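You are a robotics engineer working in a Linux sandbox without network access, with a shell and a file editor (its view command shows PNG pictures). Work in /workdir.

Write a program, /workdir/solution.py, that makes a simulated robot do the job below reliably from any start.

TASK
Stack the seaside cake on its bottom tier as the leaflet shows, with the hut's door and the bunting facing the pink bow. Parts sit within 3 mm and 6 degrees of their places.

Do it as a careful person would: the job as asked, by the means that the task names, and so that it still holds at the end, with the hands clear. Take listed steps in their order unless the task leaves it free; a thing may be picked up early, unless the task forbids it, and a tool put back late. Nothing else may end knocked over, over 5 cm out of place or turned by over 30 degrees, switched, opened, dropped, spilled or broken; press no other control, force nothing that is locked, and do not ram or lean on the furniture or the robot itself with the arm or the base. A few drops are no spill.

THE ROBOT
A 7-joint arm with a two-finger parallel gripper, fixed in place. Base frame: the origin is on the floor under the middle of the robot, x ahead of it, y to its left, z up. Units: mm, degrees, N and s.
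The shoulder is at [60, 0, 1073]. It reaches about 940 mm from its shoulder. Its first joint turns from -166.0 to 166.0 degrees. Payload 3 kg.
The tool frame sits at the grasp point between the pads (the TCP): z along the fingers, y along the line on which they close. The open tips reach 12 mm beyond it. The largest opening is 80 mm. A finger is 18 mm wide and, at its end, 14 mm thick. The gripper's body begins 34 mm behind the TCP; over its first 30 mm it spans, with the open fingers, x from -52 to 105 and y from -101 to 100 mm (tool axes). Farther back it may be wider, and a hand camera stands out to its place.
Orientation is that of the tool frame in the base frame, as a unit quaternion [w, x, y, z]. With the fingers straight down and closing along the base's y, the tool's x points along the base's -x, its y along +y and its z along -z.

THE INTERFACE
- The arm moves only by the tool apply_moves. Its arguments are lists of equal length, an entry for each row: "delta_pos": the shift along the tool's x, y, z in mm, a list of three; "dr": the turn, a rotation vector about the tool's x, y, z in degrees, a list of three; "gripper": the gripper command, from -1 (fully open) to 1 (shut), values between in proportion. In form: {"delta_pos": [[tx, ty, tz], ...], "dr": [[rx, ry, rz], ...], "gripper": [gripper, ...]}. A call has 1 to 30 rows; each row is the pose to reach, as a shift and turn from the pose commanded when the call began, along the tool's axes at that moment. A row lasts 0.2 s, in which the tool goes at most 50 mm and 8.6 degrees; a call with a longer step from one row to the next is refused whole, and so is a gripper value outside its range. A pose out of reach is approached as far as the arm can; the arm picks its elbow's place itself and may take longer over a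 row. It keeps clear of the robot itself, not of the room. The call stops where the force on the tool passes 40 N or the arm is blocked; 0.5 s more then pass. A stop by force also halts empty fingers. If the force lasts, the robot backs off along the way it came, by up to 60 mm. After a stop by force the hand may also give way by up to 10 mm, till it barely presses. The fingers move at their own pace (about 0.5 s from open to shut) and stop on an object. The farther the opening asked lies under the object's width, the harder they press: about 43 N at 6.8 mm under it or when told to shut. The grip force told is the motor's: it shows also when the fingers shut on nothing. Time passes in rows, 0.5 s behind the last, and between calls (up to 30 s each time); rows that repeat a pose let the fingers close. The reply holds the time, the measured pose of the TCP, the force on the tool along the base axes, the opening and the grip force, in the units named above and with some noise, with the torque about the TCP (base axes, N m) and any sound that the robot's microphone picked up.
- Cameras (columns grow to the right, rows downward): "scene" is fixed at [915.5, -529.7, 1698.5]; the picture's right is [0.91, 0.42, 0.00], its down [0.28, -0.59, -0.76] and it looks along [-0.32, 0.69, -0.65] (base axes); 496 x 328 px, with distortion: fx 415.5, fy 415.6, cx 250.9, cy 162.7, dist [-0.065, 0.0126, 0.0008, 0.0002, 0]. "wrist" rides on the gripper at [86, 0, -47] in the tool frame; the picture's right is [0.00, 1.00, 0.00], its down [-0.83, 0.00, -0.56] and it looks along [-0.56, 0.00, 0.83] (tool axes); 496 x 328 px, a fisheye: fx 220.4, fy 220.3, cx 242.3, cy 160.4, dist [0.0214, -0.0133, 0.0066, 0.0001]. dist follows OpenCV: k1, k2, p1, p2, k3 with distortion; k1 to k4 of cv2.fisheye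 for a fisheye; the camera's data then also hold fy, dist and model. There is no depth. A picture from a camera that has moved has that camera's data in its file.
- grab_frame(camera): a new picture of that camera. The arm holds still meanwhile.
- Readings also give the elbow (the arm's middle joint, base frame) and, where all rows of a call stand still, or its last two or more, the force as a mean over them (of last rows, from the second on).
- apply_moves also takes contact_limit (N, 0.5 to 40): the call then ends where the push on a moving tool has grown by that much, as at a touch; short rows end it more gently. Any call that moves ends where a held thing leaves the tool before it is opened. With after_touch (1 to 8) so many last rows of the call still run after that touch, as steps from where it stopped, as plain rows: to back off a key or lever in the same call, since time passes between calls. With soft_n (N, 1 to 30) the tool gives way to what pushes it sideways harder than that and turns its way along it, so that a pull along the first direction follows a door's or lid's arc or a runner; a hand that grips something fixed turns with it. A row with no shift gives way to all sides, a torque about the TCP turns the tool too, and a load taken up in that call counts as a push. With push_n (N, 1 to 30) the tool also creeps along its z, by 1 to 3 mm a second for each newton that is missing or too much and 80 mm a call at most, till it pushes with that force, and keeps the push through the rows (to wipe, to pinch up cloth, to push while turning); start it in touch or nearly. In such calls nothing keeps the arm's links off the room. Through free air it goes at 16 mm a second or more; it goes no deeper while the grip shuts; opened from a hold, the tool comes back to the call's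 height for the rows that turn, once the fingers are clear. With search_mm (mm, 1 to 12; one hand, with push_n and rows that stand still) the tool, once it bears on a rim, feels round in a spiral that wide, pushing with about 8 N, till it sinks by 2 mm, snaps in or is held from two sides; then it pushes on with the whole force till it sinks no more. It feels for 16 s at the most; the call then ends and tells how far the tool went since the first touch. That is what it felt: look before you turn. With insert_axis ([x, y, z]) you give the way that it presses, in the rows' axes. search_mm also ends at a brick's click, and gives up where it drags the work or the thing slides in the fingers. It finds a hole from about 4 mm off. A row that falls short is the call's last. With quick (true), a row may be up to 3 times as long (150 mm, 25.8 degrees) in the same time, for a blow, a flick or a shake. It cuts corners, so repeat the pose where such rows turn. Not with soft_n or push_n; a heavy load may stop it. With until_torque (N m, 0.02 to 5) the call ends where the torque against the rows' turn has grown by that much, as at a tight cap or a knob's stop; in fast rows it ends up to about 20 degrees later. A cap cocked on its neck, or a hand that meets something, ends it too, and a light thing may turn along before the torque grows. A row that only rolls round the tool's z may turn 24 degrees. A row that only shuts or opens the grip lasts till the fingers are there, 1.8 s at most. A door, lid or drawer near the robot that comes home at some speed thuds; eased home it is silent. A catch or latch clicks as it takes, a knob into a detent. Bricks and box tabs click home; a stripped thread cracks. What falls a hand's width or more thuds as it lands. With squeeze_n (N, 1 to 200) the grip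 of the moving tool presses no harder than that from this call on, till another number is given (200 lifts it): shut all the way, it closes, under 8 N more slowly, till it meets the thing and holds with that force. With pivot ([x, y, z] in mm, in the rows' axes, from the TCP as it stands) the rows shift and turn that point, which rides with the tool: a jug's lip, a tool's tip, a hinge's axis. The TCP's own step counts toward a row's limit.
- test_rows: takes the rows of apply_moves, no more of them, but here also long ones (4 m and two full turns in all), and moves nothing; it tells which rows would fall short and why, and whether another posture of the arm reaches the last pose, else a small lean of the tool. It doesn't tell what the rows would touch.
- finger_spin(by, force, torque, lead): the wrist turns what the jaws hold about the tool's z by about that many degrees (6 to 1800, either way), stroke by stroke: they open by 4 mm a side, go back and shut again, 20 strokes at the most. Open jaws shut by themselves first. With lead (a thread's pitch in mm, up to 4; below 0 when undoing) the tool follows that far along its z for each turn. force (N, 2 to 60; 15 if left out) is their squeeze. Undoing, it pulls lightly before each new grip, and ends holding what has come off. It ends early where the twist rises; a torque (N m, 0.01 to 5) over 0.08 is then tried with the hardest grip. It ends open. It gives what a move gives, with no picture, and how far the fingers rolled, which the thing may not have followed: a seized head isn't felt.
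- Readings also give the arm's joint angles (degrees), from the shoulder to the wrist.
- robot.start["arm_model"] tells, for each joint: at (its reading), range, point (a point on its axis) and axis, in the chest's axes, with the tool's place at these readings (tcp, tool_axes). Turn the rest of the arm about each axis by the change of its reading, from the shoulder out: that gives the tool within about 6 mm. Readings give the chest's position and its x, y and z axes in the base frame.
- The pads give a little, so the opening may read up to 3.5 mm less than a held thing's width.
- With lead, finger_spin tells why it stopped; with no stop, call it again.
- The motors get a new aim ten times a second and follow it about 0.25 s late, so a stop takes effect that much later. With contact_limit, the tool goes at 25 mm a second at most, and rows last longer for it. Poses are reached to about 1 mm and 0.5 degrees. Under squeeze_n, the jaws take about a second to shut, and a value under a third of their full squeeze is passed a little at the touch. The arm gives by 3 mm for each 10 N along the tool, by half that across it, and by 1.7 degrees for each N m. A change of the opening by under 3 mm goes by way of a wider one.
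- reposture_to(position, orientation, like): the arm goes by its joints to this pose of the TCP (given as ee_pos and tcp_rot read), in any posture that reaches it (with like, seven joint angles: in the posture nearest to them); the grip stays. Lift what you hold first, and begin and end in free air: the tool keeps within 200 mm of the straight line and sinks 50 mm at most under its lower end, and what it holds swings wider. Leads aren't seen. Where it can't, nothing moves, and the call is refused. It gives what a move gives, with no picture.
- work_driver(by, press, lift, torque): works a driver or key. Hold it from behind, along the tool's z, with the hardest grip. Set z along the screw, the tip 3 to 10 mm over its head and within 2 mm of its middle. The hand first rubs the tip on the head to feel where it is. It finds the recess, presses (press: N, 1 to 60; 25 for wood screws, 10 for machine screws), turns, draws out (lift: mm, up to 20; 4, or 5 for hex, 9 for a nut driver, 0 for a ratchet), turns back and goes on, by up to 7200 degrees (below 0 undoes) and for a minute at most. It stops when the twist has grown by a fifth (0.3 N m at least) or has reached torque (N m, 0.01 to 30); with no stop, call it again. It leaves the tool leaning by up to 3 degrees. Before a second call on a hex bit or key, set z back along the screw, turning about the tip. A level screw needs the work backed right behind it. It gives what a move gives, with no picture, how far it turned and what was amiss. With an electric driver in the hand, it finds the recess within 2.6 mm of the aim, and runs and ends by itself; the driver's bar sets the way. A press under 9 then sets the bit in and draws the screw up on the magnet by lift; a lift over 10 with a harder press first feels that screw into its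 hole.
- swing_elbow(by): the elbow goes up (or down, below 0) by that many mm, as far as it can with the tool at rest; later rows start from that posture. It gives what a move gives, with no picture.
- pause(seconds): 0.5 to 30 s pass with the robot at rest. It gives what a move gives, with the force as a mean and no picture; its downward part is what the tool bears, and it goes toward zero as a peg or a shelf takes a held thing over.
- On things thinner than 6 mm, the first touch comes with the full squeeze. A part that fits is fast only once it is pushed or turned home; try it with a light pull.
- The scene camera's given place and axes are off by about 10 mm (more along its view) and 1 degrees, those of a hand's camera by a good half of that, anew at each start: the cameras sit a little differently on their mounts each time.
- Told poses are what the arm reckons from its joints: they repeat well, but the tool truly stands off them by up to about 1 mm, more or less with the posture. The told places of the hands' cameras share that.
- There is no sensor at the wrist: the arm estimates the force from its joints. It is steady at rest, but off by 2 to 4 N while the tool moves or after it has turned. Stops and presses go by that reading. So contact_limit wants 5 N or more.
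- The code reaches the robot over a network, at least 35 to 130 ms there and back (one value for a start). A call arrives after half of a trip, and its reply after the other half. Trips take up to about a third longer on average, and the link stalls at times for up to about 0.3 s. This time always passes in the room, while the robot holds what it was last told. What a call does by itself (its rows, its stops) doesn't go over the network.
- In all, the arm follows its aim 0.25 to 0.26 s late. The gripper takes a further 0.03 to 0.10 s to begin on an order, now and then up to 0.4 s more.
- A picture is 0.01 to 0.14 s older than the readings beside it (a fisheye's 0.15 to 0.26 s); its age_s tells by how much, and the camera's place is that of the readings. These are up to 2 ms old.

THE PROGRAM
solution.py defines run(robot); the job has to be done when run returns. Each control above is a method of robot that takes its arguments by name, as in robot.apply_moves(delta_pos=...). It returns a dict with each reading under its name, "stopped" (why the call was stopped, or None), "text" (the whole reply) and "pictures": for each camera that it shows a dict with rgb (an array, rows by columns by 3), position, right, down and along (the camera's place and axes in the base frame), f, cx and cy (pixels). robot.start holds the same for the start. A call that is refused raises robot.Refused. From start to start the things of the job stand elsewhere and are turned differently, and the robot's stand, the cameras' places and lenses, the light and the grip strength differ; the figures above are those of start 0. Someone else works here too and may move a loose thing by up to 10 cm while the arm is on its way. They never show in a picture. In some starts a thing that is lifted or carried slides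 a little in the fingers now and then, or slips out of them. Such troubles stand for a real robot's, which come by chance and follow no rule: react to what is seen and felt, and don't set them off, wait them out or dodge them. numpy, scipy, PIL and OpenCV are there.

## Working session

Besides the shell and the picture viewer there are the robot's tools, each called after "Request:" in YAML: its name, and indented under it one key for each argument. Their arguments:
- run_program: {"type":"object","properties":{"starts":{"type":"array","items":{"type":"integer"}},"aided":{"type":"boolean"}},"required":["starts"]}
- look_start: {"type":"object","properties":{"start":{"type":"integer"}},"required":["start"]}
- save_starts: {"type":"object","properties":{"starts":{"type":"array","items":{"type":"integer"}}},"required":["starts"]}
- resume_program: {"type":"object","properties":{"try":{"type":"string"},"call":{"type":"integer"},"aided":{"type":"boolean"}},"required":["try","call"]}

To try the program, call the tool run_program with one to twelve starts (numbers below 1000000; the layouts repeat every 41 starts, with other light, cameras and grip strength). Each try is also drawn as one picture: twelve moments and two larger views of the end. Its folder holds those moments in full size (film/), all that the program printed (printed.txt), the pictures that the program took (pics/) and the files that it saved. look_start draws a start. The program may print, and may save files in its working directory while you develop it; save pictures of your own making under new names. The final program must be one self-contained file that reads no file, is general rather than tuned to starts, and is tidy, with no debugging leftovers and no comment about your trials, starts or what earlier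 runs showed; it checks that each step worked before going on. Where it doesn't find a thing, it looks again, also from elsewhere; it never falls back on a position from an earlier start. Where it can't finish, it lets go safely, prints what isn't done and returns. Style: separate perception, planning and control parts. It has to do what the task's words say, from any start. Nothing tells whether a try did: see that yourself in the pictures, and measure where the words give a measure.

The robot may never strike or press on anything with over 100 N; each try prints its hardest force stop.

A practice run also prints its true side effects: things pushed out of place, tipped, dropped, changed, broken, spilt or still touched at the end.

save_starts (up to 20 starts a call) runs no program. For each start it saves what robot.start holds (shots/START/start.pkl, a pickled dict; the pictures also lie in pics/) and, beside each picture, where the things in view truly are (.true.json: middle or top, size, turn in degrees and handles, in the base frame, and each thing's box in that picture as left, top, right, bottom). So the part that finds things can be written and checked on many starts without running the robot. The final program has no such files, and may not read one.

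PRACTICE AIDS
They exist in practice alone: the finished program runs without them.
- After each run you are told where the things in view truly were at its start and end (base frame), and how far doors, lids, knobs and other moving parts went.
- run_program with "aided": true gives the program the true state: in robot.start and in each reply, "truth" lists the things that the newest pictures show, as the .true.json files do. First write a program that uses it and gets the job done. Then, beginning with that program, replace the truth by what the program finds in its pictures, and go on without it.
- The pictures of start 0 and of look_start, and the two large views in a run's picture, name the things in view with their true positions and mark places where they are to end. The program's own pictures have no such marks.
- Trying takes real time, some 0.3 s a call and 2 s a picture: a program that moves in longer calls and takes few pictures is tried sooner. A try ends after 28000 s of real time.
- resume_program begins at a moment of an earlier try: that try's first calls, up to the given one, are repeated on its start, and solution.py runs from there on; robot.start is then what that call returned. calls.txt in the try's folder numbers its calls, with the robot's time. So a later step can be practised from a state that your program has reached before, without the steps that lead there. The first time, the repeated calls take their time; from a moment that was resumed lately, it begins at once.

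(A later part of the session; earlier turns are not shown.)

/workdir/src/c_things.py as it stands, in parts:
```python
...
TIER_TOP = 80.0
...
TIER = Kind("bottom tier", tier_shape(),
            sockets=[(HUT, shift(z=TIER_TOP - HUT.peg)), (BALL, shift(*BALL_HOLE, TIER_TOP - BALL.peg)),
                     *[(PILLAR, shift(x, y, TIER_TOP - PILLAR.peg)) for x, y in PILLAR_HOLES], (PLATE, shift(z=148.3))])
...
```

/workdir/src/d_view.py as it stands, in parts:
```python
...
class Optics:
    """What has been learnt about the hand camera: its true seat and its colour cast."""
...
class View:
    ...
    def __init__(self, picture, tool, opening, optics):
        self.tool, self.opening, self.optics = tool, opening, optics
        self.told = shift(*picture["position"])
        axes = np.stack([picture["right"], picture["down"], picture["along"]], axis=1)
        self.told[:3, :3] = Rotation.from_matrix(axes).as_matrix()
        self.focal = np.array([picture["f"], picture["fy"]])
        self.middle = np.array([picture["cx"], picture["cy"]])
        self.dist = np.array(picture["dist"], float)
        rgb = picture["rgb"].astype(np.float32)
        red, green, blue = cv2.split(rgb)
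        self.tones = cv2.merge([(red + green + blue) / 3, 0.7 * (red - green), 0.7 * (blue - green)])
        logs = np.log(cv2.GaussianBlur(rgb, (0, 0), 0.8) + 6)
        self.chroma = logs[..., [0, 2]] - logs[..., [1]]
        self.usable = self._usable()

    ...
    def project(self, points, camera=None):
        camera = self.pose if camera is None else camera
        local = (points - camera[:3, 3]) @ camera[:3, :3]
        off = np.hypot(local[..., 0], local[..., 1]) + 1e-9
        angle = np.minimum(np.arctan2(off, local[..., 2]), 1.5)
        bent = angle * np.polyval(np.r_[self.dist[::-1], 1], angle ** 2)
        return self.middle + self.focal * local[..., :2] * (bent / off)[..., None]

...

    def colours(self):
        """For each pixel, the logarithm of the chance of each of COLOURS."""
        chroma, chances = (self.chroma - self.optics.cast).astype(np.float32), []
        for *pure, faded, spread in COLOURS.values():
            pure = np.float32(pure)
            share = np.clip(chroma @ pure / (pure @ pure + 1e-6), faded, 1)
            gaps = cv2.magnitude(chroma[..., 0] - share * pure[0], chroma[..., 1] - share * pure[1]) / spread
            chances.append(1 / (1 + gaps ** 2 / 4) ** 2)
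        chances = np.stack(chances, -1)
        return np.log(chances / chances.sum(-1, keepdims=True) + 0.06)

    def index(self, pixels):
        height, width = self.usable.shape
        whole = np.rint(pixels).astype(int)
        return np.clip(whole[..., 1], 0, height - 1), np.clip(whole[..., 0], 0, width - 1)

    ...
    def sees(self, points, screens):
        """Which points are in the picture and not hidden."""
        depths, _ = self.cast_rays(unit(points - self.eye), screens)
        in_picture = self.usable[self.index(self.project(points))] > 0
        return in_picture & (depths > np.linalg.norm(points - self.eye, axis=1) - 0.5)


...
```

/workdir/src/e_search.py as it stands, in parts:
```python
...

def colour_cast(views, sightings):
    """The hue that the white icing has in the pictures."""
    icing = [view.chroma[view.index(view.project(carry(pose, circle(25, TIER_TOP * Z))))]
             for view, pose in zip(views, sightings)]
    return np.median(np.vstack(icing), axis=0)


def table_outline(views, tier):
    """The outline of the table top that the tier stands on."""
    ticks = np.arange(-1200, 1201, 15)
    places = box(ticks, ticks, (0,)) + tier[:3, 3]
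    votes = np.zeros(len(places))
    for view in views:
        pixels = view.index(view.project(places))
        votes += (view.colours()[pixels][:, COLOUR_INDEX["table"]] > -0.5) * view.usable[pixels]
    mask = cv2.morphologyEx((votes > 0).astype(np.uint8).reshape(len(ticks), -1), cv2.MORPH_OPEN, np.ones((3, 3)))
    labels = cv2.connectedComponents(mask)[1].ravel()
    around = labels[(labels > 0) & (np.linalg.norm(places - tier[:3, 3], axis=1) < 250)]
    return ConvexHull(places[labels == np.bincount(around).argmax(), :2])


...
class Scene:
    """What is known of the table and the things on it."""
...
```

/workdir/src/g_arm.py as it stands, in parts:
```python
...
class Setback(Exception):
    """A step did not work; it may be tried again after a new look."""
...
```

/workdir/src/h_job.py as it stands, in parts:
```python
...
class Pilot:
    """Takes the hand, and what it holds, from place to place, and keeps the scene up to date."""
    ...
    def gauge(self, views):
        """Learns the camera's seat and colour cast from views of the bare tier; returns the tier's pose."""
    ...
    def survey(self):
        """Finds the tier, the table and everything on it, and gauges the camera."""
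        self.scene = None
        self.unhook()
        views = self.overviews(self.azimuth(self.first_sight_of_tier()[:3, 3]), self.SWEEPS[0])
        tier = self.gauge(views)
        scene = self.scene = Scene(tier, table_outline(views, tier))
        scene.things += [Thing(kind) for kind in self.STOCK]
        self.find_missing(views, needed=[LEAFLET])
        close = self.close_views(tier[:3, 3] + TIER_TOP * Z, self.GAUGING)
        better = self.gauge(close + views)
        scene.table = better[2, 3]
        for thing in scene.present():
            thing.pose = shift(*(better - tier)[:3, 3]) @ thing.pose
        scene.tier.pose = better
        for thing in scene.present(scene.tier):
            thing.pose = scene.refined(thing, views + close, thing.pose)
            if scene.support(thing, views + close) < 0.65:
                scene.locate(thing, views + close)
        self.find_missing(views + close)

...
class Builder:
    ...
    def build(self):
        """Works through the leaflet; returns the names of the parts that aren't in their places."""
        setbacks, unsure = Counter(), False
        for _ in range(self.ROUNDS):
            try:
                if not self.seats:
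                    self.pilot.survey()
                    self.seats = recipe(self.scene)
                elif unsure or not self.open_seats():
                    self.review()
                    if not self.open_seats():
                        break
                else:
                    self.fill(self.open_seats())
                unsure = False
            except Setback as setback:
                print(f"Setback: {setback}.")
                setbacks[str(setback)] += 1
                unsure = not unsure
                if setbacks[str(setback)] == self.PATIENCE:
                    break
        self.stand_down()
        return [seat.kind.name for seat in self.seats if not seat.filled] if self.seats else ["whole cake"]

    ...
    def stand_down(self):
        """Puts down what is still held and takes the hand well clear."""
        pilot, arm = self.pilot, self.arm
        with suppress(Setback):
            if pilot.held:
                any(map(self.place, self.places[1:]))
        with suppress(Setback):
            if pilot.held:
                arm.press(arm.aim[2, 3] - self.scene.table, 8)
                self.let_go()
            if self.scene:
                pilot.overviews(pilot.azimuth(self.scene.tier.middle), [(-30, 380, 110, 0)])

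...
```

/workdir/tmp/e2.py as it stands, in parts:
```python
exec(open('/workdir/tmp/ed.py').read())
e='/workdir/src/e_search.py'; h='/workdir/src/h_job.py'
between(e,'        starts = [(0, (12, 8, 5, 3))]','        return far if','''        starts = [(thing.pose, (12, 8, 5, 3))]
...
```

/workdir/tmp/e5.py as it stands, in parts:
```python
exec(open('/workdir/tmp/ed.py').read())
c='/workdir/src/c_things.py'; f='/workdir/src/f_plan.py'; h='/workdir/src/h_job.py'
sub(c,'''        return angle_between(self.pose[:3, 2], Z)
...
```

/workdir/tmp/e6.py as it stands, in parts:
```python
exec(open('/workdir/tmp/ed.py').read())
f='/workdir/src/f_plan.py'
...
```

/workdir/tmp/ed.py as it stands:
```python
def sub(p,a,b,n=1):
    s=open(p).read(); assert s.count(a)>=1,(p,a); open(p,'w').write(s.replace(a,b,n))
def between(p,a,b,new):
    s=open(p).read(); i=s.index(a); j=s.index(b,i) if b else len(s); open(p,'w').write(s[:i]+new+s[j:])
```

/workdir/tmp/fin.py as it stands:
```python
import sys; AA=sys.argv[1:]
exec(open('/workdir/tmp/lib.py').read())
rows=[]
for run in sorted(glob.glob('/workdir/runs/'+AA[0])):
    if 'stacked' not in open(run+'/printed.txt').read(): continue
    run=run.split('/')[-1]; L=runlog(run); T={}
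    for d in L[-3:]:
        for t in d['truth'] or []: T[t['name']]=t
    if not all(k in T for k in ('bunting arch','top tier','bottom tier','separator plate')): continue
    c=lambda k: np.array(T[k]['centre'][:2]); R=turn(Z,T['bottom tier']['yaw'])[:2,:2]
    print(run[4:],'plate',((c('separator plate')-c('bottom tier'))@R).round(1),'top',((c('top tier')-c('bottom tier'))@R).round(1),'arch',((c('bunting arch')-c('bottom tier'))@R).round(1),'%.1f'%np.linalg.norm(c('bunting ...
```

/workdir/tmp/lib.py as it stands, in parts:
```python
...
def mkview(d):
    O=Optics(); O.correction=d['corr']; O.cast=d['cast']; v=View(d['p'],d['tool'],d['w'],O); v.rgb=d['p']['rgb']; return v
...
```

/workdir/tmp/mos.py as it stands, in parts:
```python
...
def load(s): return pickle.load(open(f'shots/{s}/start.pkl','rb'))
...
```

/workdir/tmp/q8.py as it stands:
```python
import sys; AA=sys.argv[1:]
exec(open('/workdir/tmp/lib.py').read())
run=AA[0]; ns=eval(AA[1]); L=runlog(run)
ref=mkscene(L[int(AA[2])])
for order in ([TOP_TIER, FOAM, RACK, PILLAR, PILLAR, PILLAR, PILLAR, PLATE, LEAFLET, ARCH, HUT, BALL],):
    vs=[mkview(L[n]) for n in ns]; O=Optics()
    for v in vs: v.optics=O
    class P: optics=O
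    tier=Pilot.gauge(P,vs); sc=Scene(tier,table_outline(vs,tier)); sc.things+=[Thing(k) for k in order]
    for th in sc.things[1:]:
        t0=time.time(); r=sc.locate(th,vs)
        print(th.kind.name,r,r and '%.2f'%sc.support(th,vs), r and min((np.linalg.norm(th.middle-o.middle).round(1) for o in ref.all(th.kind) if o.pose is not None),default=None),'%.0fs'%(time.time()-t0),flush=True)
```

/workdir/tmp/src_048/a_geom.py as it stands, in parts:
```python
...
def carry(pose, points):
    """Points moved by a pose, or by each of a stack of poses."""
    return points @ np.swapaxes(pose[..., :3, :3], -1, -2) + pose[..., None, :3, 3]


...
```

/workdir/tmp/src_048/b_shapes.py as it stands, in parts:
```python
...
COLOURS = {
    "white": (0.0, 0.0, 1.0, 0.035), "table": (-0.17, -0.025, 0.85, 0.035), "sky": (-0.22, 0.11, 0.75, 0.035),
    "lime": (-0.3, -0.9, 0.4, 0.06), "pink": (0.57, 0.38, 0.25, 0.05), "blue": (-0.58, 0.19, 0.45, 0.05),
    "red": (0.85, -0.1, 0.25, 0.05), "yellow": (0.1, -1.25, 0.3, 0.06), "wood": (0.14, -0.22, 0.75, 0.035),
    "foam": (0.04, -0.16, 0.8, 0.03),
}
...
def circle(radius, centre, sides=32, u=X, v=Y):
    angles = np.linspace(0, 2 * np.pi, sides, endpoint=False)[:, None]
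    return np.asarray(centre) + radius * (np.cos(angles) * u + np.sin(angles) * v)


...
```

```bash
cd /workdir && cat > tmp/q15.py <<'EOF'
import pickle,numpy as np,cv2
np.set_printoptions(suppress=True,linewidth=200)
out=pickle.load(open('/workdir/tmp/cast.pkl','rb'))
rows=[]
for n,ice,ring,cice,cring in out:
    ci=np.median(ice[0],0); cr=np.median(ring[0],0); clip=(ice[1].max(1)>=252).mean()
    rows.append((n,*ci,*cr,*(cr-ci),clip,np.median(ice[1].max(1)),np.median(ring[1].max(1)),*(np.median(cice[0],0) if cice else (9,9)),*(np.median(cring[0],0) if cice else (9,9))))
R=np.array(rows)
un=R[R[:,7]<0.05]; print(len(un),'unclipped: table-ice',un[:,5:7].mean(0).round(3),un[:,5:7].std(0).round(3),un[:,5:7].min(0).round(3),un[:,5:7].max(0).round(3))
print('cast range',un[:,1:3].min(0),un[:,1:3].max(0))
for r in R[R[:,7]>=0.05][np.argsort(R[R[:,7]>=0.05][:,7])]: print(int(r[0]),r[1:8].round(2),r[8:10],r[10:].round(2))
EOF
python3 tmp/q15.py
```

```text
100 unclipped: table-ice [-0.163 -0.023] [0.006 0.004] [-0.177 -0.033] [-0.145 -0.012]
cast range [-0.06635952 -0.07832241] [0.10670567 0.05833507]
331 [ 0.02 -0.01 -0.14 -0.04 -0.16 -0.02  0.05] [217. 157.] [ 0.02 -0.01 -0.12 -0.03]
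406 [ 0.02 -0.03 -0.13 -0.05 -0.16 -0.03  0.07] [237.5 159. ] [ 0.02 -0.03 -0.12 -0.05]
347 [ 0.07 -0.03 -0.08 -0.05 -0.15 -0.02  0.07] [243. 143.] [ 0.07 -0.03  0.02 -0.04]
361 [ 0.1  -0.08 -0.06 -0.1  -0.15 -0.02  0.08] [224.5 141. ] [ 0.08 -0.06 -0.03 -0.1 ]
400 [ 0.03  0.02 -0.13 -0.   -0.16 -0.02  0.09] [245. 161.] [ 0.03  0.02 -0.12  0.01]
397 [ 0.    0.01 -0.16 -0.01 -0.16 -0.02  0.15] [230.5 153. ] [-0.    0.01 -0.14 -0.  ]
391 [ 0.02  0.02 -0.14 -0.   -0.16 -0.02  0.19] [218. 154.] [ 0.02  0.02 -0.13  0.  ]
375 [ 0.01  0.02 -0.15  0.   -0.16 -0.02  0.21] [219.5 141. ] [ 0.02  0.02 -0.14  0.  ]
385 [ 0.09 -0.04 -0.06 -0.07 -0.15 -0.03  0.27] [226. 138.] [ 0.1  -0.05 -0.05 -0.07]
306 [ 0.03 -0.01 -0.11 -0.03 -0.15 -0.02  0.31] [241. 146.] [ 0.03 -0.01 -0.07 -0.02]
344 [ 0.04 -0.05 -0.13 -0.08 -0.17 -0.03  0.33] [238.  150.5] [ 0.04 -0.05 -0.11 -0.07]
340 [ 0.05 -0.04 -0.09 -0.06 -0.14 -0.02  0.33] [243.5 143. ] [ 0.07 -0.04 -0.09 -0.06]
357 [ 0.01 -0.03 -0.14 -0.06 -0.15 -0.03  0.55] [253. 166.] [ 0.01 -0.03 -0.12 -0.05]
404 [ 0.02  0.02 -0.14  0.06 -0.15  0.04  0.66] [254. 152.] [9. 9. 9. 9.]
215 [ 0.03 -0.04 -0.08 -0.07 -0.12 -0.02  0.66] [254. 169.] [ 0.07 -0.04 -0.07 -0.06]
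386 [-0.   -0.   -0.13 -0.04 -0.13 -0.04  1.  ] [255. 250.] [-0.    0.   -0.11 -0.04]
```

```bash
cd /workdir && cp -r src tmp/src_058 && grep -n "chroma" src/*.py && cat > tmp/e1.py <<'EOF'
exec(open('/workdir/tmp/ed.py').read())
D,E,H='/workdir/src/d_view.py','/workdir/src/e_search.py','/workdir/src/h_job.py'
sub(D,'''        logs = np.log(cv2.GaussianBlur(rgb, (0, 0), 0.8) + 6)
        self.chroma = logs[..., [0, 2]] - logs[..., [1]]
''','''        self.logs = np.log(cv2.GaussianBlur(rgb, (0, 0), 0.8) + 6)
        self.burnt = rgb.max(-1) > 250
''')
sub(D,'''    def colours(self):
        """For each pixel, the logarithm of the chance of each of COLOURS."""
        chroma, chances = (self.chroma - self.optics.cast).astype(np.float32), []
''','''    def chroma(self, cast=(0, 0)):
        """Each pixel's red and blue against its green, less a colour cast; what is burnt out stays white."""
        gains = np.float32([cast[0], 0, cast[1]])
        logs = np.minimum(self.logs - gains, np.log(np.float32(255 + 6)) - gains.max())
        return logs[..., [0, 2]] - logs[..., [1]]

    def colours(self):
        """For each pixel, the logarithm of the chance of each of COLOURS."""
        chroma, chances = self.chroma(self.optics.cast), []
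''')
between(E,'def colour_cast','def table_outline','''def colour_cast(views, sightings):
    """The hue that the pictures add to the icing and to the table round it, best taken where they aren't burnt out."""
    casts, burnt = [], []
    for view, pose in zip(views, sightings):
        for colour, ring in (("white", circle(25, TIER_TOP * Z)), ("table", circle(130, np.zeros(3), 16))):
            points = carry(pose, ring)
            pixels = view.index(view.project(points[view.sees(points, [(TIER.shape, pose)])]))
            casts.extend(view.chroma()[pixels] - COLOURS[colour][:2])
            burnt.extend(view.burnt[pixels])
    return np.median(np.array(casts)[np.array(burnt) == min(burnt)], axis=0)


''')
sub(E,'''    return ConvexHull(places[labels == np.bincount(around).argmax(), :2])''','''    return ConvexHull(places[labels == np.bincount(around).argmax(), :2]) if len(around) > 50 else None''')
sub(E,'''    """The outline of the table top that the tier stands on."""''','''    """The outline of the table top that the tier stands on; None if the views don't show it."""''')
sub(H,'''        scene = self.scene = Scene(tier, table_outline(views, tier))
''','''        outline = table_outline(views, tier)
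        if outline is None:
            raise Setback("the table wasn't seen well enough")
        scene = self.scene = Scene(tier, outline)
''')
EOF
python3 tmp/e1.py && ./mk.sh && cat > tmp/q16.py <<'EOF'
exec(open('/workdir/tmp/lib.py').read())
import os
seen=set(); ds=[]
for run in sorted(glob.glob('/workdir/runs/0[4-5]*_start*'))[::-1]:
    n=int(run.split('start')[1])
    if n in seen or not os.path.exists(run+'/views.pkl'): continue
    f=open(run+'/views.pkl','rb'); L=[]
    try:
        while len(L)<14: L.append(pickle.load(f))
    except EOFError: pass
    sc=[d for d in L if d['scene']]; pre=[d for d in L if not d['scene']][-3:]
    if len(pre)<3: continue
    seen.add(n); vs=[mkview(d) for d in pre]; O=Optics()
    for v in vs: v.optics=O
    class P: optics=O
    try: tier=Pilot.gauge(P,vs)
    except Exception as e: print(n,e); continue
    o=table_outline(vs,tier); old=sc[0]['cast'] if sc else np.zeros(2); oa=ConvexHull(sc[0]['scene']['outline']).volume if sc else 1
    d=O.cast-old; ds.append(d)
    if np.abs(d).max()>0.012 or abs(o.volume/oa-1)>0.05: print(n,O.cast.round(3),old.round(3),round(o.volume),round(oa),flush=True)
print(len(ds),np.median(ds,0),np.std(ds,0))
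EOF
OMP_NUM_THREADS=1 timeout 550 python3 tmp/q16.py
```

```text
src/d_view.py:29:        self.chroma = logs[..., [0, 2]] - logs[..., [1]]
src/d_view.py:70:        chroma, chances = (self.chroma - self.optics.cast).astype(np.float32), []
src/d_view.py:73:            share = np.clip(chroma @ pure / (pure @ pure + 1e-6), faded, 1)
src/d_view.py:74:            gaps = cv2.magnitude(chroma[..., 0] - share * pure[0], chroma[..., 1] - share * pure[1]) / spread
src/e_search.py:64:    icing = [view.chroma[view.index(view.project(carry(pose, circle(25, TIER_TOP * Z))))]
2127 /workdir/solution.py
404 [0.027 0.084] [0. 0.] 931950 1
386 [ 0.032 -0.027] [-0. -0.] 904162 891225
215 [ 0.08  -0.046] [ 0.034 -0.043] 924075 867938
357 [ 0.024 -0.038] [ 0.009 -0.029] 916088 901575
63 [ 0.00000453 -0.00014329] [0.00780809 0.01115998]
```

```bash
cd /workdir && cat > tmp/e1.py <<'EOF'
exec(open('/workdir/tmp/ed.py').read())
H='/workdir/src/h_job.py'
sub(H,'''            except Setback as setback:
                print(f"Setback''','''            except (Setback, ValueError) as setback:  # the latter where views leave nothing to reckon with
                print(f"Setback''')
sub(H,'with suppress(Setback):','with suppress(Setback, ValueError):',2)
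EOF
python3 tmp/e1.py && ./mk.sh && OMP_NUM_THREADS=1 python3 tmp/q8.py 058_start399 "[0,1,2]" 12; awk 'length>120' solution.py | grep -v "say(\|_wrap\|KNOWN\|pickle\|st = \|return 'ERR\|if (l" | head
```

```text
2127 /workdir/solution.py
top tier True 0.88 0.8 2s
foam block True 0.78 0.6 0s
pillar block True 0.79 0.6 0s
cake pillar True 0.84 0.6 0s
cake pillar True 0.84 0.2 1s
cake pillar True 0.83 0.5 1s
cake pillar True 0.76 0.4 1s
separator plate True 0.86 0.6 1s
leaflet True 0.85 0.8 1s
bunting arch True 0.72 1.5 1s
beach hut True 0.72 385.5 1s
beach ball True 0.79 2.8 1s
def show(T): return 'None' if T is None else 'p%s y%.1f t%.1f' % (T[:3, 3].round(1), heading(T[:3, 0]), angle_between(T[:3, 2], Z))
```

Request:
run_program:
  starts: [404,386,215,410,411,412,413,414,415,416,417,418]
  aided: true

```text
start 404: the program ran to its end; ended at 611 s after 395 calls; force stops 0; side effects: none; picture: runs/059_start404/film.png
truly, at the start (base frame, mm): bottom tier middle [311.0, 553.0, 780.0], turned -55.0 degrees; cake pillar middle [25.0, 629.0, 801.0], turned -45.0 degrees; cake pillar middle [71.0, 584.0, 801.0], turned -45.0 degrees; cake pillar middle [71.0, 675.0, 801.0], turned -45.0 degrees; cake pillar middle [116.0, 629.0, 801.0], turned -45.0 degrees; separator plate middle [153.0, 788.0, 763.0], turned 32.0 degrees; top tier middle [588.0, 348.0, 796.0], turned 126.0 degrees; beach hut middle [403.0, 181.0, 775.0], turned 99.0 degrees; beach ball middle [603.0, 534.0, 762.0], turned 35.0 degrees; bunting arch middle [446.0, 326.0, 799.0], turned -45.0 degrees
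truly, at the end (base frame, mm): bottom tier middle [311.0, 552.0, 780.0], turned -55.0 degrees; cake pillar middle [364.0, 542.0, 839.0], turned -131.0 degrees; cake pillar middle [301.0, 499.0, 839.0], turned -143.0 degrees; cake pillar middle [258.0, 561.0, 839.0], turned -138.0 degrees; separator plate middle [311.0, 552.0, 911.0], turned 35.0 degrees; top tier middle [311.0, 553.0, 957.0], turned 125.0 degrees; beach hut middle [311.0, 552.0, 839.0], turned -55.0 degrees; beach ball middle [350.0, 495.0, 824.0], turned -114.0 degrees; bunting arch middle [313.0, 554.0, 997.0], turned -55.0 degrees
The cake is stacked.

start 386: the program ran to its end; ended at 611 s after 396 calls; force stops 0; side effects: none; picture: runs/059_start386/film.png
truly, at the start (base frame, mm): bottom tier middle [528.0, 313.0, 780.0], turned -38.0 degrees; cake pillar middle [273.0, 382.0, 801.0], turned -45.0 degrees; cake pillar middle [318.0, 337.0, 801.0], turned -45.0 degrees; cake pillar middle [318.0, 427.0, 801.0], turned -45.0 degrees; cake pillar middle [363.0, 382.0, 801.0], turned -45.0 degrees; separator plate middle [383.0, 557.0, 763.0], turned 100.0 degrees; top tier middle [733.0, 217.0, 796.0], turned -126.0 degrees; beach hut middle [617.0, -24.0, 775.0], turned 80.0 degrees; beach ball middle [492.0, 106.0, 762.0], turned 127.0 degrees; bunting arch middle [694.0, 79.0, 799.0], turned -45.0 degrees
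truly, at the end (base frame, mm): bottom tier middle [528.0, 312.0, 780.0], turned -38.0 degrees; cake pillar middle [474.0, 306.0, 839.0], turned 169.0 degrees; cake pillar middle [534.0, 259.0, 839.0], turned 142.0 degrees; separator plate middle [528.0, 313.0, 911.0], turned 142.0 degrees; top tier middle [528.0, 312.0, 957.0], turned -39.0 degrees; beach ball middle [582.0, 270.0, 824.0], turned 52.0 degrees; bunting arch middle [527.0, 311.0, 998.0], turned 141.0 degrees
The cake is stacked.

start 215: the program ran to its end; ended at 579 s after 403 calls; force stops 0; side effects: none; picture: runs/059_start215/film.png
truly, at the start (base frame, mm): bottom tier middle [523.0, 207.0, 780.0], turned 137.0 degrees; cake pillar middle [273.0, 382.0, 801.0], turned -45.0 degrees; cake pillar middle [318.0, 337.0, 801.0], turned -45.0 degrees; cake pillar middle [318.0, 427.0, 801.0], turned -45.0 degrees; cake pillar middle [363.0, 382.0, 801.0], turned -45.0 degrees; separator plate middle [484.0, 459.0, 763.0], turned -40.0 degrees; top tier middle [810.0, 299.0, 796.0], turned -6.0 degrees; beach hut middle [643.0, 339.0, 775.0], turned -125.0 degrees; beach ball middle [856.0, 26.0, 762.0], turned -45.0 degrees; bunting arch middle [694.0, 79.0, 799.0], turned -45.0 degrees
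truly, at the end (base frame, mm): bottom tier middle [522.0, 207.0, 780.0], turned 137.0 degrees; cake pillar middle [468.0, 205.0, 839.0], turned -115.0 degrees; cake pillar middle [524.0, 153.0, 839.0], turned -43.0 degrees; separator plate middle [523.0, 207.0, 911.0], turned -43.0 degrees; top tier middle [523.0, 206.0, 957.0], turned 137.0 degrees; beach ball middle [472.0, 254.0, 824.0], turned -131.0 degrees; bunting arch middle [523.0, 206.0, 997.0], turned 137.0 degrees
The cake is stacked.

start 410: the program ran to its end; ended at 667 s after 459 calls; force stops 0; side effects: none; picture: runs/059_start410/film.png
truly, at the start (base frame, mm): bottom tier middle [463.0, 381.0, 780.0], turned -54.0 degrees; cake pillar middle [238.0, 488.0, 801.0], turned -45.0 degrees; cake pillar middle [283.0, 443.0, 801.0], turned -45.0 degrees; cake pillar middle [283.0, 533.0, 801.0], turned -45.0 degrees; cake pillar middle [328.0, 488.0, 801.0], turned -45.0 degrees; separator plate middle [376.0, 640.0, 763.0], turned -116.0 degrees; top tier middle [795.0, 255.0, 796.0], turned 84.0 degrees; beach hut middle [583.0, 85.0, 775.0], turned 121.0 degrees; beach ball middle [680.0, 351.0, 762.0], turned -107.0 degrees; bunting arch middle [658.0, 185.0, 799.0], turned -45.0 degrees
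truly, at the end (base frame, mm): bottom tier middle [462.0, 381.0, 780.0], turned -54.0 degrees; cake pillar middle [516.0, 373.0, 839.0], turned -46.0 degrees; cake pillar middle [454.0, 328.0, 839.0], turned -48.0 degrees; cake pillar middle [409.0, 389.0, 839.0], turned -53.0 degrees; separator plate middle [462.0, 381.0, 911.0], turned -144.0 degrees; top tier middle [461.0, 381.0, 957.0], turned 126.0 degrees; beach hut middle [463.0, 381.0, 839.0], turned -54.0 degrees; beach ball middle [504.0, 325.0, 824.0], turned -11.0 degrees; bunting arch middle [460.0, 380.0, 998.0], turned -54.0 degrees
Setback: the cake pillar slipped out of the fingers.
Setback: the top tier isn't where it was.
Setback: the top tier isn't where it was.
The cake is stacked.

start 411: the program ran to its end; ended at 608 s after 411 calls; force stops 0; side effects: none; picture: runs/059_start411/film.png
truly, at the start (base frame, mm): bottom tier middle [595.0, 303.0, 780.0], turned -55.0 degrees; cake pillar middle [308.0, 417.0, 801.0], turned -45.0 degrees; cake pillar middle [353.0, 372.0, 801.0], turned -45.0 degrees; cake pillar middle [353.0, 463.0, 801.0], turned -45.0 degrees; cake pillar middle [399.0, 417.0, 801.0], turned -45.0 degrees; separator plate middle [491.0, 564.0, 763.0], turned 140.0 degrees; top tier middle [908.0, 234.0, 796.0], turned 46.0 degrees; beach hut middle [380.0, 269.0, 775.0], turned 98.0 degrees; beach ball middle [736.0, -36.0, 762.0], turned -107.0 degrees; bunting arch middle [729.0, 114.0, 799.0], turned -45.0 degrees
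truly, at the end (base frame, mm): bottom tier middle [595.0, 303.0, 780.0], turned -55.0 degrees; cake pillar middle [648.0, 294.0, 839.0], turned -43.0 degrees; cake pillar middle [542.0, 312.0, 840.0], turned 36.0 degrees; cake pillar middle [585.0, 250.0, 839.0], turned -48.0 degrees; separator plate middle [595.0, 304.0, 911.0], turned -55.0 degrees; top tier middle [595.0, 305.0, 957.0], turned 125.0 degrees; beach hut middle [595.0, 303.0, 839.0], turned -55.0 degrees; beach ball middle [634.0, 247.0, 824.0], turned -115.0 degrees; bunting arch middle [594.0, 304.0, 998.0], turned -55.0 degrees
Setback: the cake pillar slipped out of the fingers.
The cake is stacked.

start 412: the program ran to its end; ended at 594 s after 391 calls; force stops 0; side effects: none; picture: runs/059_start412/film.png
truly, at the start (base frame, mm): bottom tier middle [315.0, 569.0, 780.0], turned -39.0 degrees; cake pillar middle [25.0, 629.0, 801.0], turned -45.0 degrees; cake pillar middle [70.0, 584.0, 801.0], turned -45.0 degrees; cake pillar middle [70.0, 675.0, 801.0], turned -45.0 degrees; cake pillar middle [116.0, 629.0, 801.0], turned -45.0 degrees; separator plate middle [232.0, 798.0, 763.0], turned -126.0 degrees; top tier middle [545.0, 420.0, 796.0], turned -149.0 degrees; beach hut middle [386.0, 190.0, 775.0], turned 120.0 degrees; beach ball middle [460.0, 649.0, 762.0], turned -66.0 degrees; bunting arch middle [446.0, 326.0, 799.0], turned -45.0 degrees
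truly, at the end (base frame, mm): bottom tier middle [315.0, 568.0, 780.0], turned -39.0 degrees; cake pillar middle [368.0, 574.0, 839.0], turned -36.0 degrees; cake pillar middle [309.0, 622.0, 840.0], turned 53.0 degrees; cake pillar middle [320.0, 515.0, 839.0], turned -39.0 degrees; cake pillar middle [261.0, 563.0, 839.0], turned -40.0 degrees; separator plate middle [315.0, 568.0, 911.0], turned 51.0 degrees; top tier middle [316.0, 567.0, 957.0], turned 141.0 degrees; beach hut middle [315.0, 569.0, 839.0], turned -39.0 degrees; beach ball middle [369.0, 525.0, 824.0], turned -130.0 degrees; bunting arch middle [316.0, 567.0, 998.0], turned -39.0 degrees
The cake is stacked.

start 413: the program ran to its end; ended at 562 s after 395 calls; force stops 0; side effects: none; picture: runs/059_start413/film.png
truly, at the start (base frame, mm): bottom tier middle [209.0, 578.0, 780.0], turned -11.0 degrees; cake pillar middle [-27.0, 513.0, 801.0], turned 0.0 degrees; cake pillar middle [37.0, 513.0, 801.0], turned 0.0 degrees; cake pillar middle [-27.0, 577.0, 801.0], turned 0.0 degrees; cake pillar middle [37.0, 577.0, 801.0], turned 0.0 degrees; separator plate middle [-34.0, 695.0, 763.0], turned 4.0 degrees; top tier middle [385.0, 813.0, 796.0], turned 127.0 degrees; beach hut middle [600.0, 487.0, 775.0], turned 3.0 degrees; beach ball middle [397.0, 606.0, 762.0], turned 27.0 degrees; bunting arch middle [485.0, 596.0, 799.0], turned 0.0 degrees
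truly, at the end (base frame, mm): bottom tier middle [209.0, 577.0, 780.0], turned -11.0 degrees; cake pillar middle [253.0, 607.0, 839.0], turned -12.0 degrees; cake pillar middle [164.0, 547.0, 839.0], turned -11.0 degrees; cake pillar middle [239.0, 533.0, 839.0], turned -11.0 degrees; separator plate middle [209.0, 578.0, 911.0], turned -11.0 degrees; top tier middle [209.0, 577.0, 957.0], turned 169.0 degrees; beach hut middle [209.0, 577.0, 839.0], turned -11.0 degrees; beach ball middle [276.0, 564.0, 824.0], turned -100.0 degrees; bunting arch middle [208.0, 576.0, 998.0], turned -11.0 degrees
The cake is stacked.

start 414: the program ran to its end; ended at 585 s after 387 calls; force stops 0; side effects: none; picture: runs/059_start414/film.png
truly, at the start (base frame, mm): bottom tier middle [517.0, 327.0, 780.0], turned 160.0 degrees; cake pillar middle [273.0, 453.0, 801.0], turned -45.0 degrees; cake pillar middle [318.0, 407.0, 801.0], turned -45.0 degrees; cake pillar middle [318.0, 498.0, 801.0], turned -45.0 degrees; cake pillar middle [363.0, 453.0, 801.0], turned -45.0 degrees; separator plate middle [339.0, 644.0, 763.0], turned -148.0 degrees; top tier middle [796.0, 205.0, 796.0], turned -50.0 degrees; beach hut middle [732.0, 436.0, 775.0], turned -21.0 degrees; beach ball middle [805.0, 335.0, 762.0], turned 152.0 degrees; bunting arch middle [694.0, 150.0, 799.0], turned -45.0 degrees
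truly, at the end (base frame, mm): bottom tier middle [516.0, 326.0, 780.0], turned 160.0 degrees; cake pillar middle [566.0, 349.0, 839.0], turned 159.0 degrees; cake pillar middle [468.0, 304.0, 839.0], turned 156.0 degrees; cake pillar middle [539.0, 278.0, 839.0], turned -170.0 degrees; separator plate middle [517.0, 326.0, 911.0], turned 160.0 degrees; top tier middle [517.0, 325.0, 957.0], turned 160.0 degrees; beach hut middle [517.0, 327.0, 839.0], turned 160.0 degrees; beach ball middle [452.0, 350.0, 824.0], turned 85.0 degrees; bunting arch middle [517.0, 327.0, 997.0], turned 160.0 degrees
The cake is stacked.

start 415: the program ran to its end; ended at 567 s after 386 calls; force stops 0; side effects: none; picture: runs/059_start415/film.png
truly, at the start (base frame, mm): bottom tier middle [541.0, 343.0, 780.0], turned -99.0 degrees; cake pillar middle [413.0, 577.0, 801.0], turned -90.0 degrees; cake pillar middle [413.0, 513.0, 801.0], turned -90.0 degrees; cake pillar middle [477.0, 577.0, 801.0], turned -90.0 degrees; cake pillar middle [477.0, 513.0, 801.0], turned -90.0 degrees; separator plate middle [597.0, 603.0, 763.0], turned 170.0 degrees; top tier middle [681.0, 129.0, 796.0], turned -34.0 degrees; beach hut middle [364.0, 389.0, 775.0], turned 133.0 degrees; beach ball middle [574.0, 186.0, 762.0], turned 98.0 degrees; bunting arch middle [496.0, 65.0, 799.0], turned -90.0 degrees
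truly, at the end (base frame, mm): bottom tier middle [540.0, 343.0, 780.0], turned -99.0 degrees; cake pillar middle [509.0, 386.0, 839.0], turned -100.0 degrees; cake pillar middle [584.0, 374.0, 839.0], turned -99.0 degrees; cake pillar middle [497.0, 311.0, 839.0], turned -102.0 degrees; cake pillar middle [572.0, 299.0, 839.0], turned -97.0 degrees; separator plate middle [541.0, 343.0, 911.0], turned -9.0 degrees; top tier middle [541.0, 343.0, 957.0], turned -99.0 degrees; beach hut middle [541.0, 343.0, 839.0], turned -99.0 degrees; beach ball middle [530.0, 275.0, 824.0], turned 50.0 degrees; bunting arch middle [540.0, 343.0, 998.0], turned -99.0 degrees
The cake is stacked.

start 416: the program ran to its end; ended at 619 s after 416 calls; force stops 0; side effects: none; picture: runs/059_start416/film.png
truly, at the start (base frame, mm): bottom tier middle [335.0, 441.0, 780.0], turned -144.0 degrees; cake pillar middle [96.0, 559.0, 801.0], turned -45.0 degrees; cake pillar middle [141.0, 513.0, 801.0], turned -45.0 degrees; cake pillar middle [141.0, 604.0, 801.0], turned -45.0 degrees; cake pillar middle [187.0, 559.0, 801.0], turned -45.0 degrees; separator plate middle [238.0, 728.0, 763.0], turned -113.0 degrees; top tier middle [578.0, 530.0, 796.0], turned -62.0 degrees; beach hut middle [670.0, 275.0, 775.0], turned -40.0 degrees; beach ball middle [546.0, 123.0, 762.0], turned -120.0 degrees; bunting arch middle [517.0, 255.0, 799.0], turned -45.0 degrees
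truly, at the end (base frame, mm): bottom tier middle [335.0, 440.0, 780.0], turned -144.0 degrees; cake pillar middle [388.0, 432.0, 839.0], turned -160.0 degrees; cake pillar middle [344.0, 494.0, 839.0], turned -160.0 degrees; cake pillar middle [327.0, 387.0, 839.0], turned -128.0 degrees; cake pillar middle [282.0, 448.0, 839.0], turned -158.0 degrees; separator plate middle [335.0, 441.0, 911.0], turned -54.0 degrees; top tier middle [335.0, 440.0, 957.0], turned -144.0 degrees; beach ball middle [279.0, 400.0, 824.0], turned -99.0 degrees; bunting arch middle [335.0, 440.0, 997.0], turned -144.0 degrees
Setback: the beach ball isn't where it was.
The cake is stacked.

start 417: the program ran to its end; ended at 623 s after 417 calls; force stops 0; side effects: none; picture: runs/059_start417/film.png
truly, at the start (base frame, mm): bottom tier middle [610.0, 169.0, 780.0], turned -149.0 degrees; cake pillar middle [308.0, 276.0, 801.0], turned -45.0 degrees; cake pillar middle [353.0, 231.0, 801.0], turned -45.0 degrees; cake pillar middle [353.0, 321.0, 801.0], turned -45.0 degrees; cake pillar middle [399.0, 276.0, 801.0], turned -45.0 degrees; separator plate middle [472.0, 412.0, 763.0], turned 62.0 degrees; top tier middle [866.0, 69.0, 796.0], turned 113.0 degrees; beach hut middle [853.0, -155.0, 775.0], turned 154.0 degrees; beach ball middle [810.0, -193.0, 750.0], turned -123.0 degrees; bunting arch middle [729.0, -27.0, 799.0], turned -45.0 degrees; leaflet middle [626.0, 606.0, 873.0], turned -42.0 degrees
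truly, at the end (base frame, mm): bottom tier middle [608.0, 168.0, 780.0], turned -149.0 degrees; cake pillar middle [661.0, 155.0, 839.0], turned -52.0 degrees; cake pillar middle [595.0, 116.0, 839.0], turned 29.0 degrees; cake pillar middle [557.0, 181.0, 839.0], turned -59.0 degrees; separator plate middle [609.0, 168.0, 911.0], turned -59.0 degrees; top tier middle [609.0, 168.0, 957.0], turned -149.0 degrees; beach hut middle [609.0, 168.0, 839.0], turned -149.0 degrees; beach ball middle [549.0, 133.0, 824.0], turned 180.0 degrees; bunting arch middle [609.0, 168.0, 997.0], turned -149.0 degrees
Setback: the separator plate isn't where it was.
The cake is stacked.

start 418: the program ran to its end; ended at 567 s after 389 calls; force stops 0; side effects: none; picture: runs/059_start418/film.png
truly, at the start (base frame, mm): bottom tier middle [503.0, 261.0, 780.0], turned -133.0 degrees; cake pillar middle [238.0, 417.0, 801.0], turned -45.0 degrees; cake pillar middle [283.0, 372.0, 801.0], turned -45.0 degrees; cake pillar middle [283.0, 462.0, 801.0], turned -45.0 degrees; cake pillar middle [328.0, 417.0, 801.0], turned -45.0 degrees; separator plate middle [432.0, 520.0, 763.0], turned -106.0 degrees; top tier middle [731.0, 331.0, 796.0], turned 134.0 degrees; beach hut middle [707.0, 21.0, 775.0], turned 24.0 degrees; beach ball middle [523.0, 21.0, 762.0], turned 171.0 degrees; bunting arch middle [658.0, 114.0, 799.0], turned -45.0 degrees
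truly, at the end (base frame, mm): bottom tier middle [502.0, 260.0, 780.0], turned -133.0 degrees; cake pillar middle [448.0, 258.0, 839.0], turned -95.0 degrees; cake pillar middle [504.0, 206.0, 839.0], turned -134.0 degrees; separator plate middle [502.0, 260.0, 911.0], turned 137.0 degrees; top tier middle [503.0, 260.0, 957.0], turned -133.0 degrees; beach ball middle [455.0, 210.0, 824.0], turned -164.0 degrees; bunting arch middle [502.0, 261.0, 998.0], turned -133.0 degrees
The cake is stacked.
```

```bash
cd /workdir && diff <(cat src/[a-z]_*.py tmp/dbg.py) solution.py && echo same && OMP_NUM_THREADS=1 python3 tmp/fin.py '059_*'; grep -h "locate beach hut" runs/058_start399/trace.txt | cut -c1-160
```

```text
same
start215 plate [-0.7 -0.7] top [-1.4  0. ] arch [-1.4  0. ] 1.4 on top 0.0 tilt 0 yaw 0.0
start386 plate [-0.6  0.8] top [0. 0.] arch [-0.2 -1.4] 1.4 on top 1.4 tilt 2 yaw -1.0
start404 plate [0. 0.] top [-0.8  0.6] arch [-0.5  2.8] 2.8 on top 2.2 tilt 3 yaw 0.0
start410 plate [0. 0.] top [-0.6 -0.8] arch [-0.4 -2.2] 2.2 on top 1.4 tilt 1 yaw 0.0
start411 plate [-0.8  0.6] top [-1.6  1.1] arch [-1.4 -0.2] 1.4 on top 1.4 tilt 1 yaw 0.0
start412 plate [0. 0.] top [ 1.4 -0.1] arch [ 1.4 -0.1] 1.4 on top 0.0 tilt 1 yaw 0.0
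start413 plate [-0.2  1. ] top [0. 0.] arch [-0.8 -1.2] 1.4 on top 1.4 tilt 1 yaw 0.0
start414 plate [-0.9 -0.3] top [-1.3  0.6] arch [-0.6 -1.3] 1.4 on top 2.0 tilt 3 yaw 0.0
start415 plate [-0.2  1. ] top [-0.2  1. ] arch [0. 0.] 0.0 on top 1.0 tilt 2 yaw 0.0
start416 plate [-0.6 -0.8] top [0. 0.] arch [0. 0.] 0.0 on top 0.0 tilt 0 yaw 0.0
start417 plate [-0.9  0.5] top [-0.9  0.5] arch [-0.9  0.5] 1.0 on top 0.0 tilt 0 yaw 0.0
start418 plate [0. 0.] top [-0.7  0.7] arch [-0.7 -0.7] 1.0 on top 1.4 tilt 1 yaw 0.0
  13.0 locate beach hut [0, 1, 2] True p[544.1 531.  756.4] y-48.2 t89.1 0.71 ERR [-0.6  0.5 -0. ] y-1 t86 8.6s
  71.9 locate beach hut [8, 9] True p[545.1 530.1 756.8] y-47.2 t86.3 0.82 ERR [-0.1 -0.1  2. ] y-0 t86 2.2s
 136.2 locate beach hut [13, 14] True p[208.  486.9 805.3] y32.0 t0.2 0.88 ERR [ 0.  -0.2  1.5] y0 t0 2.7s
```

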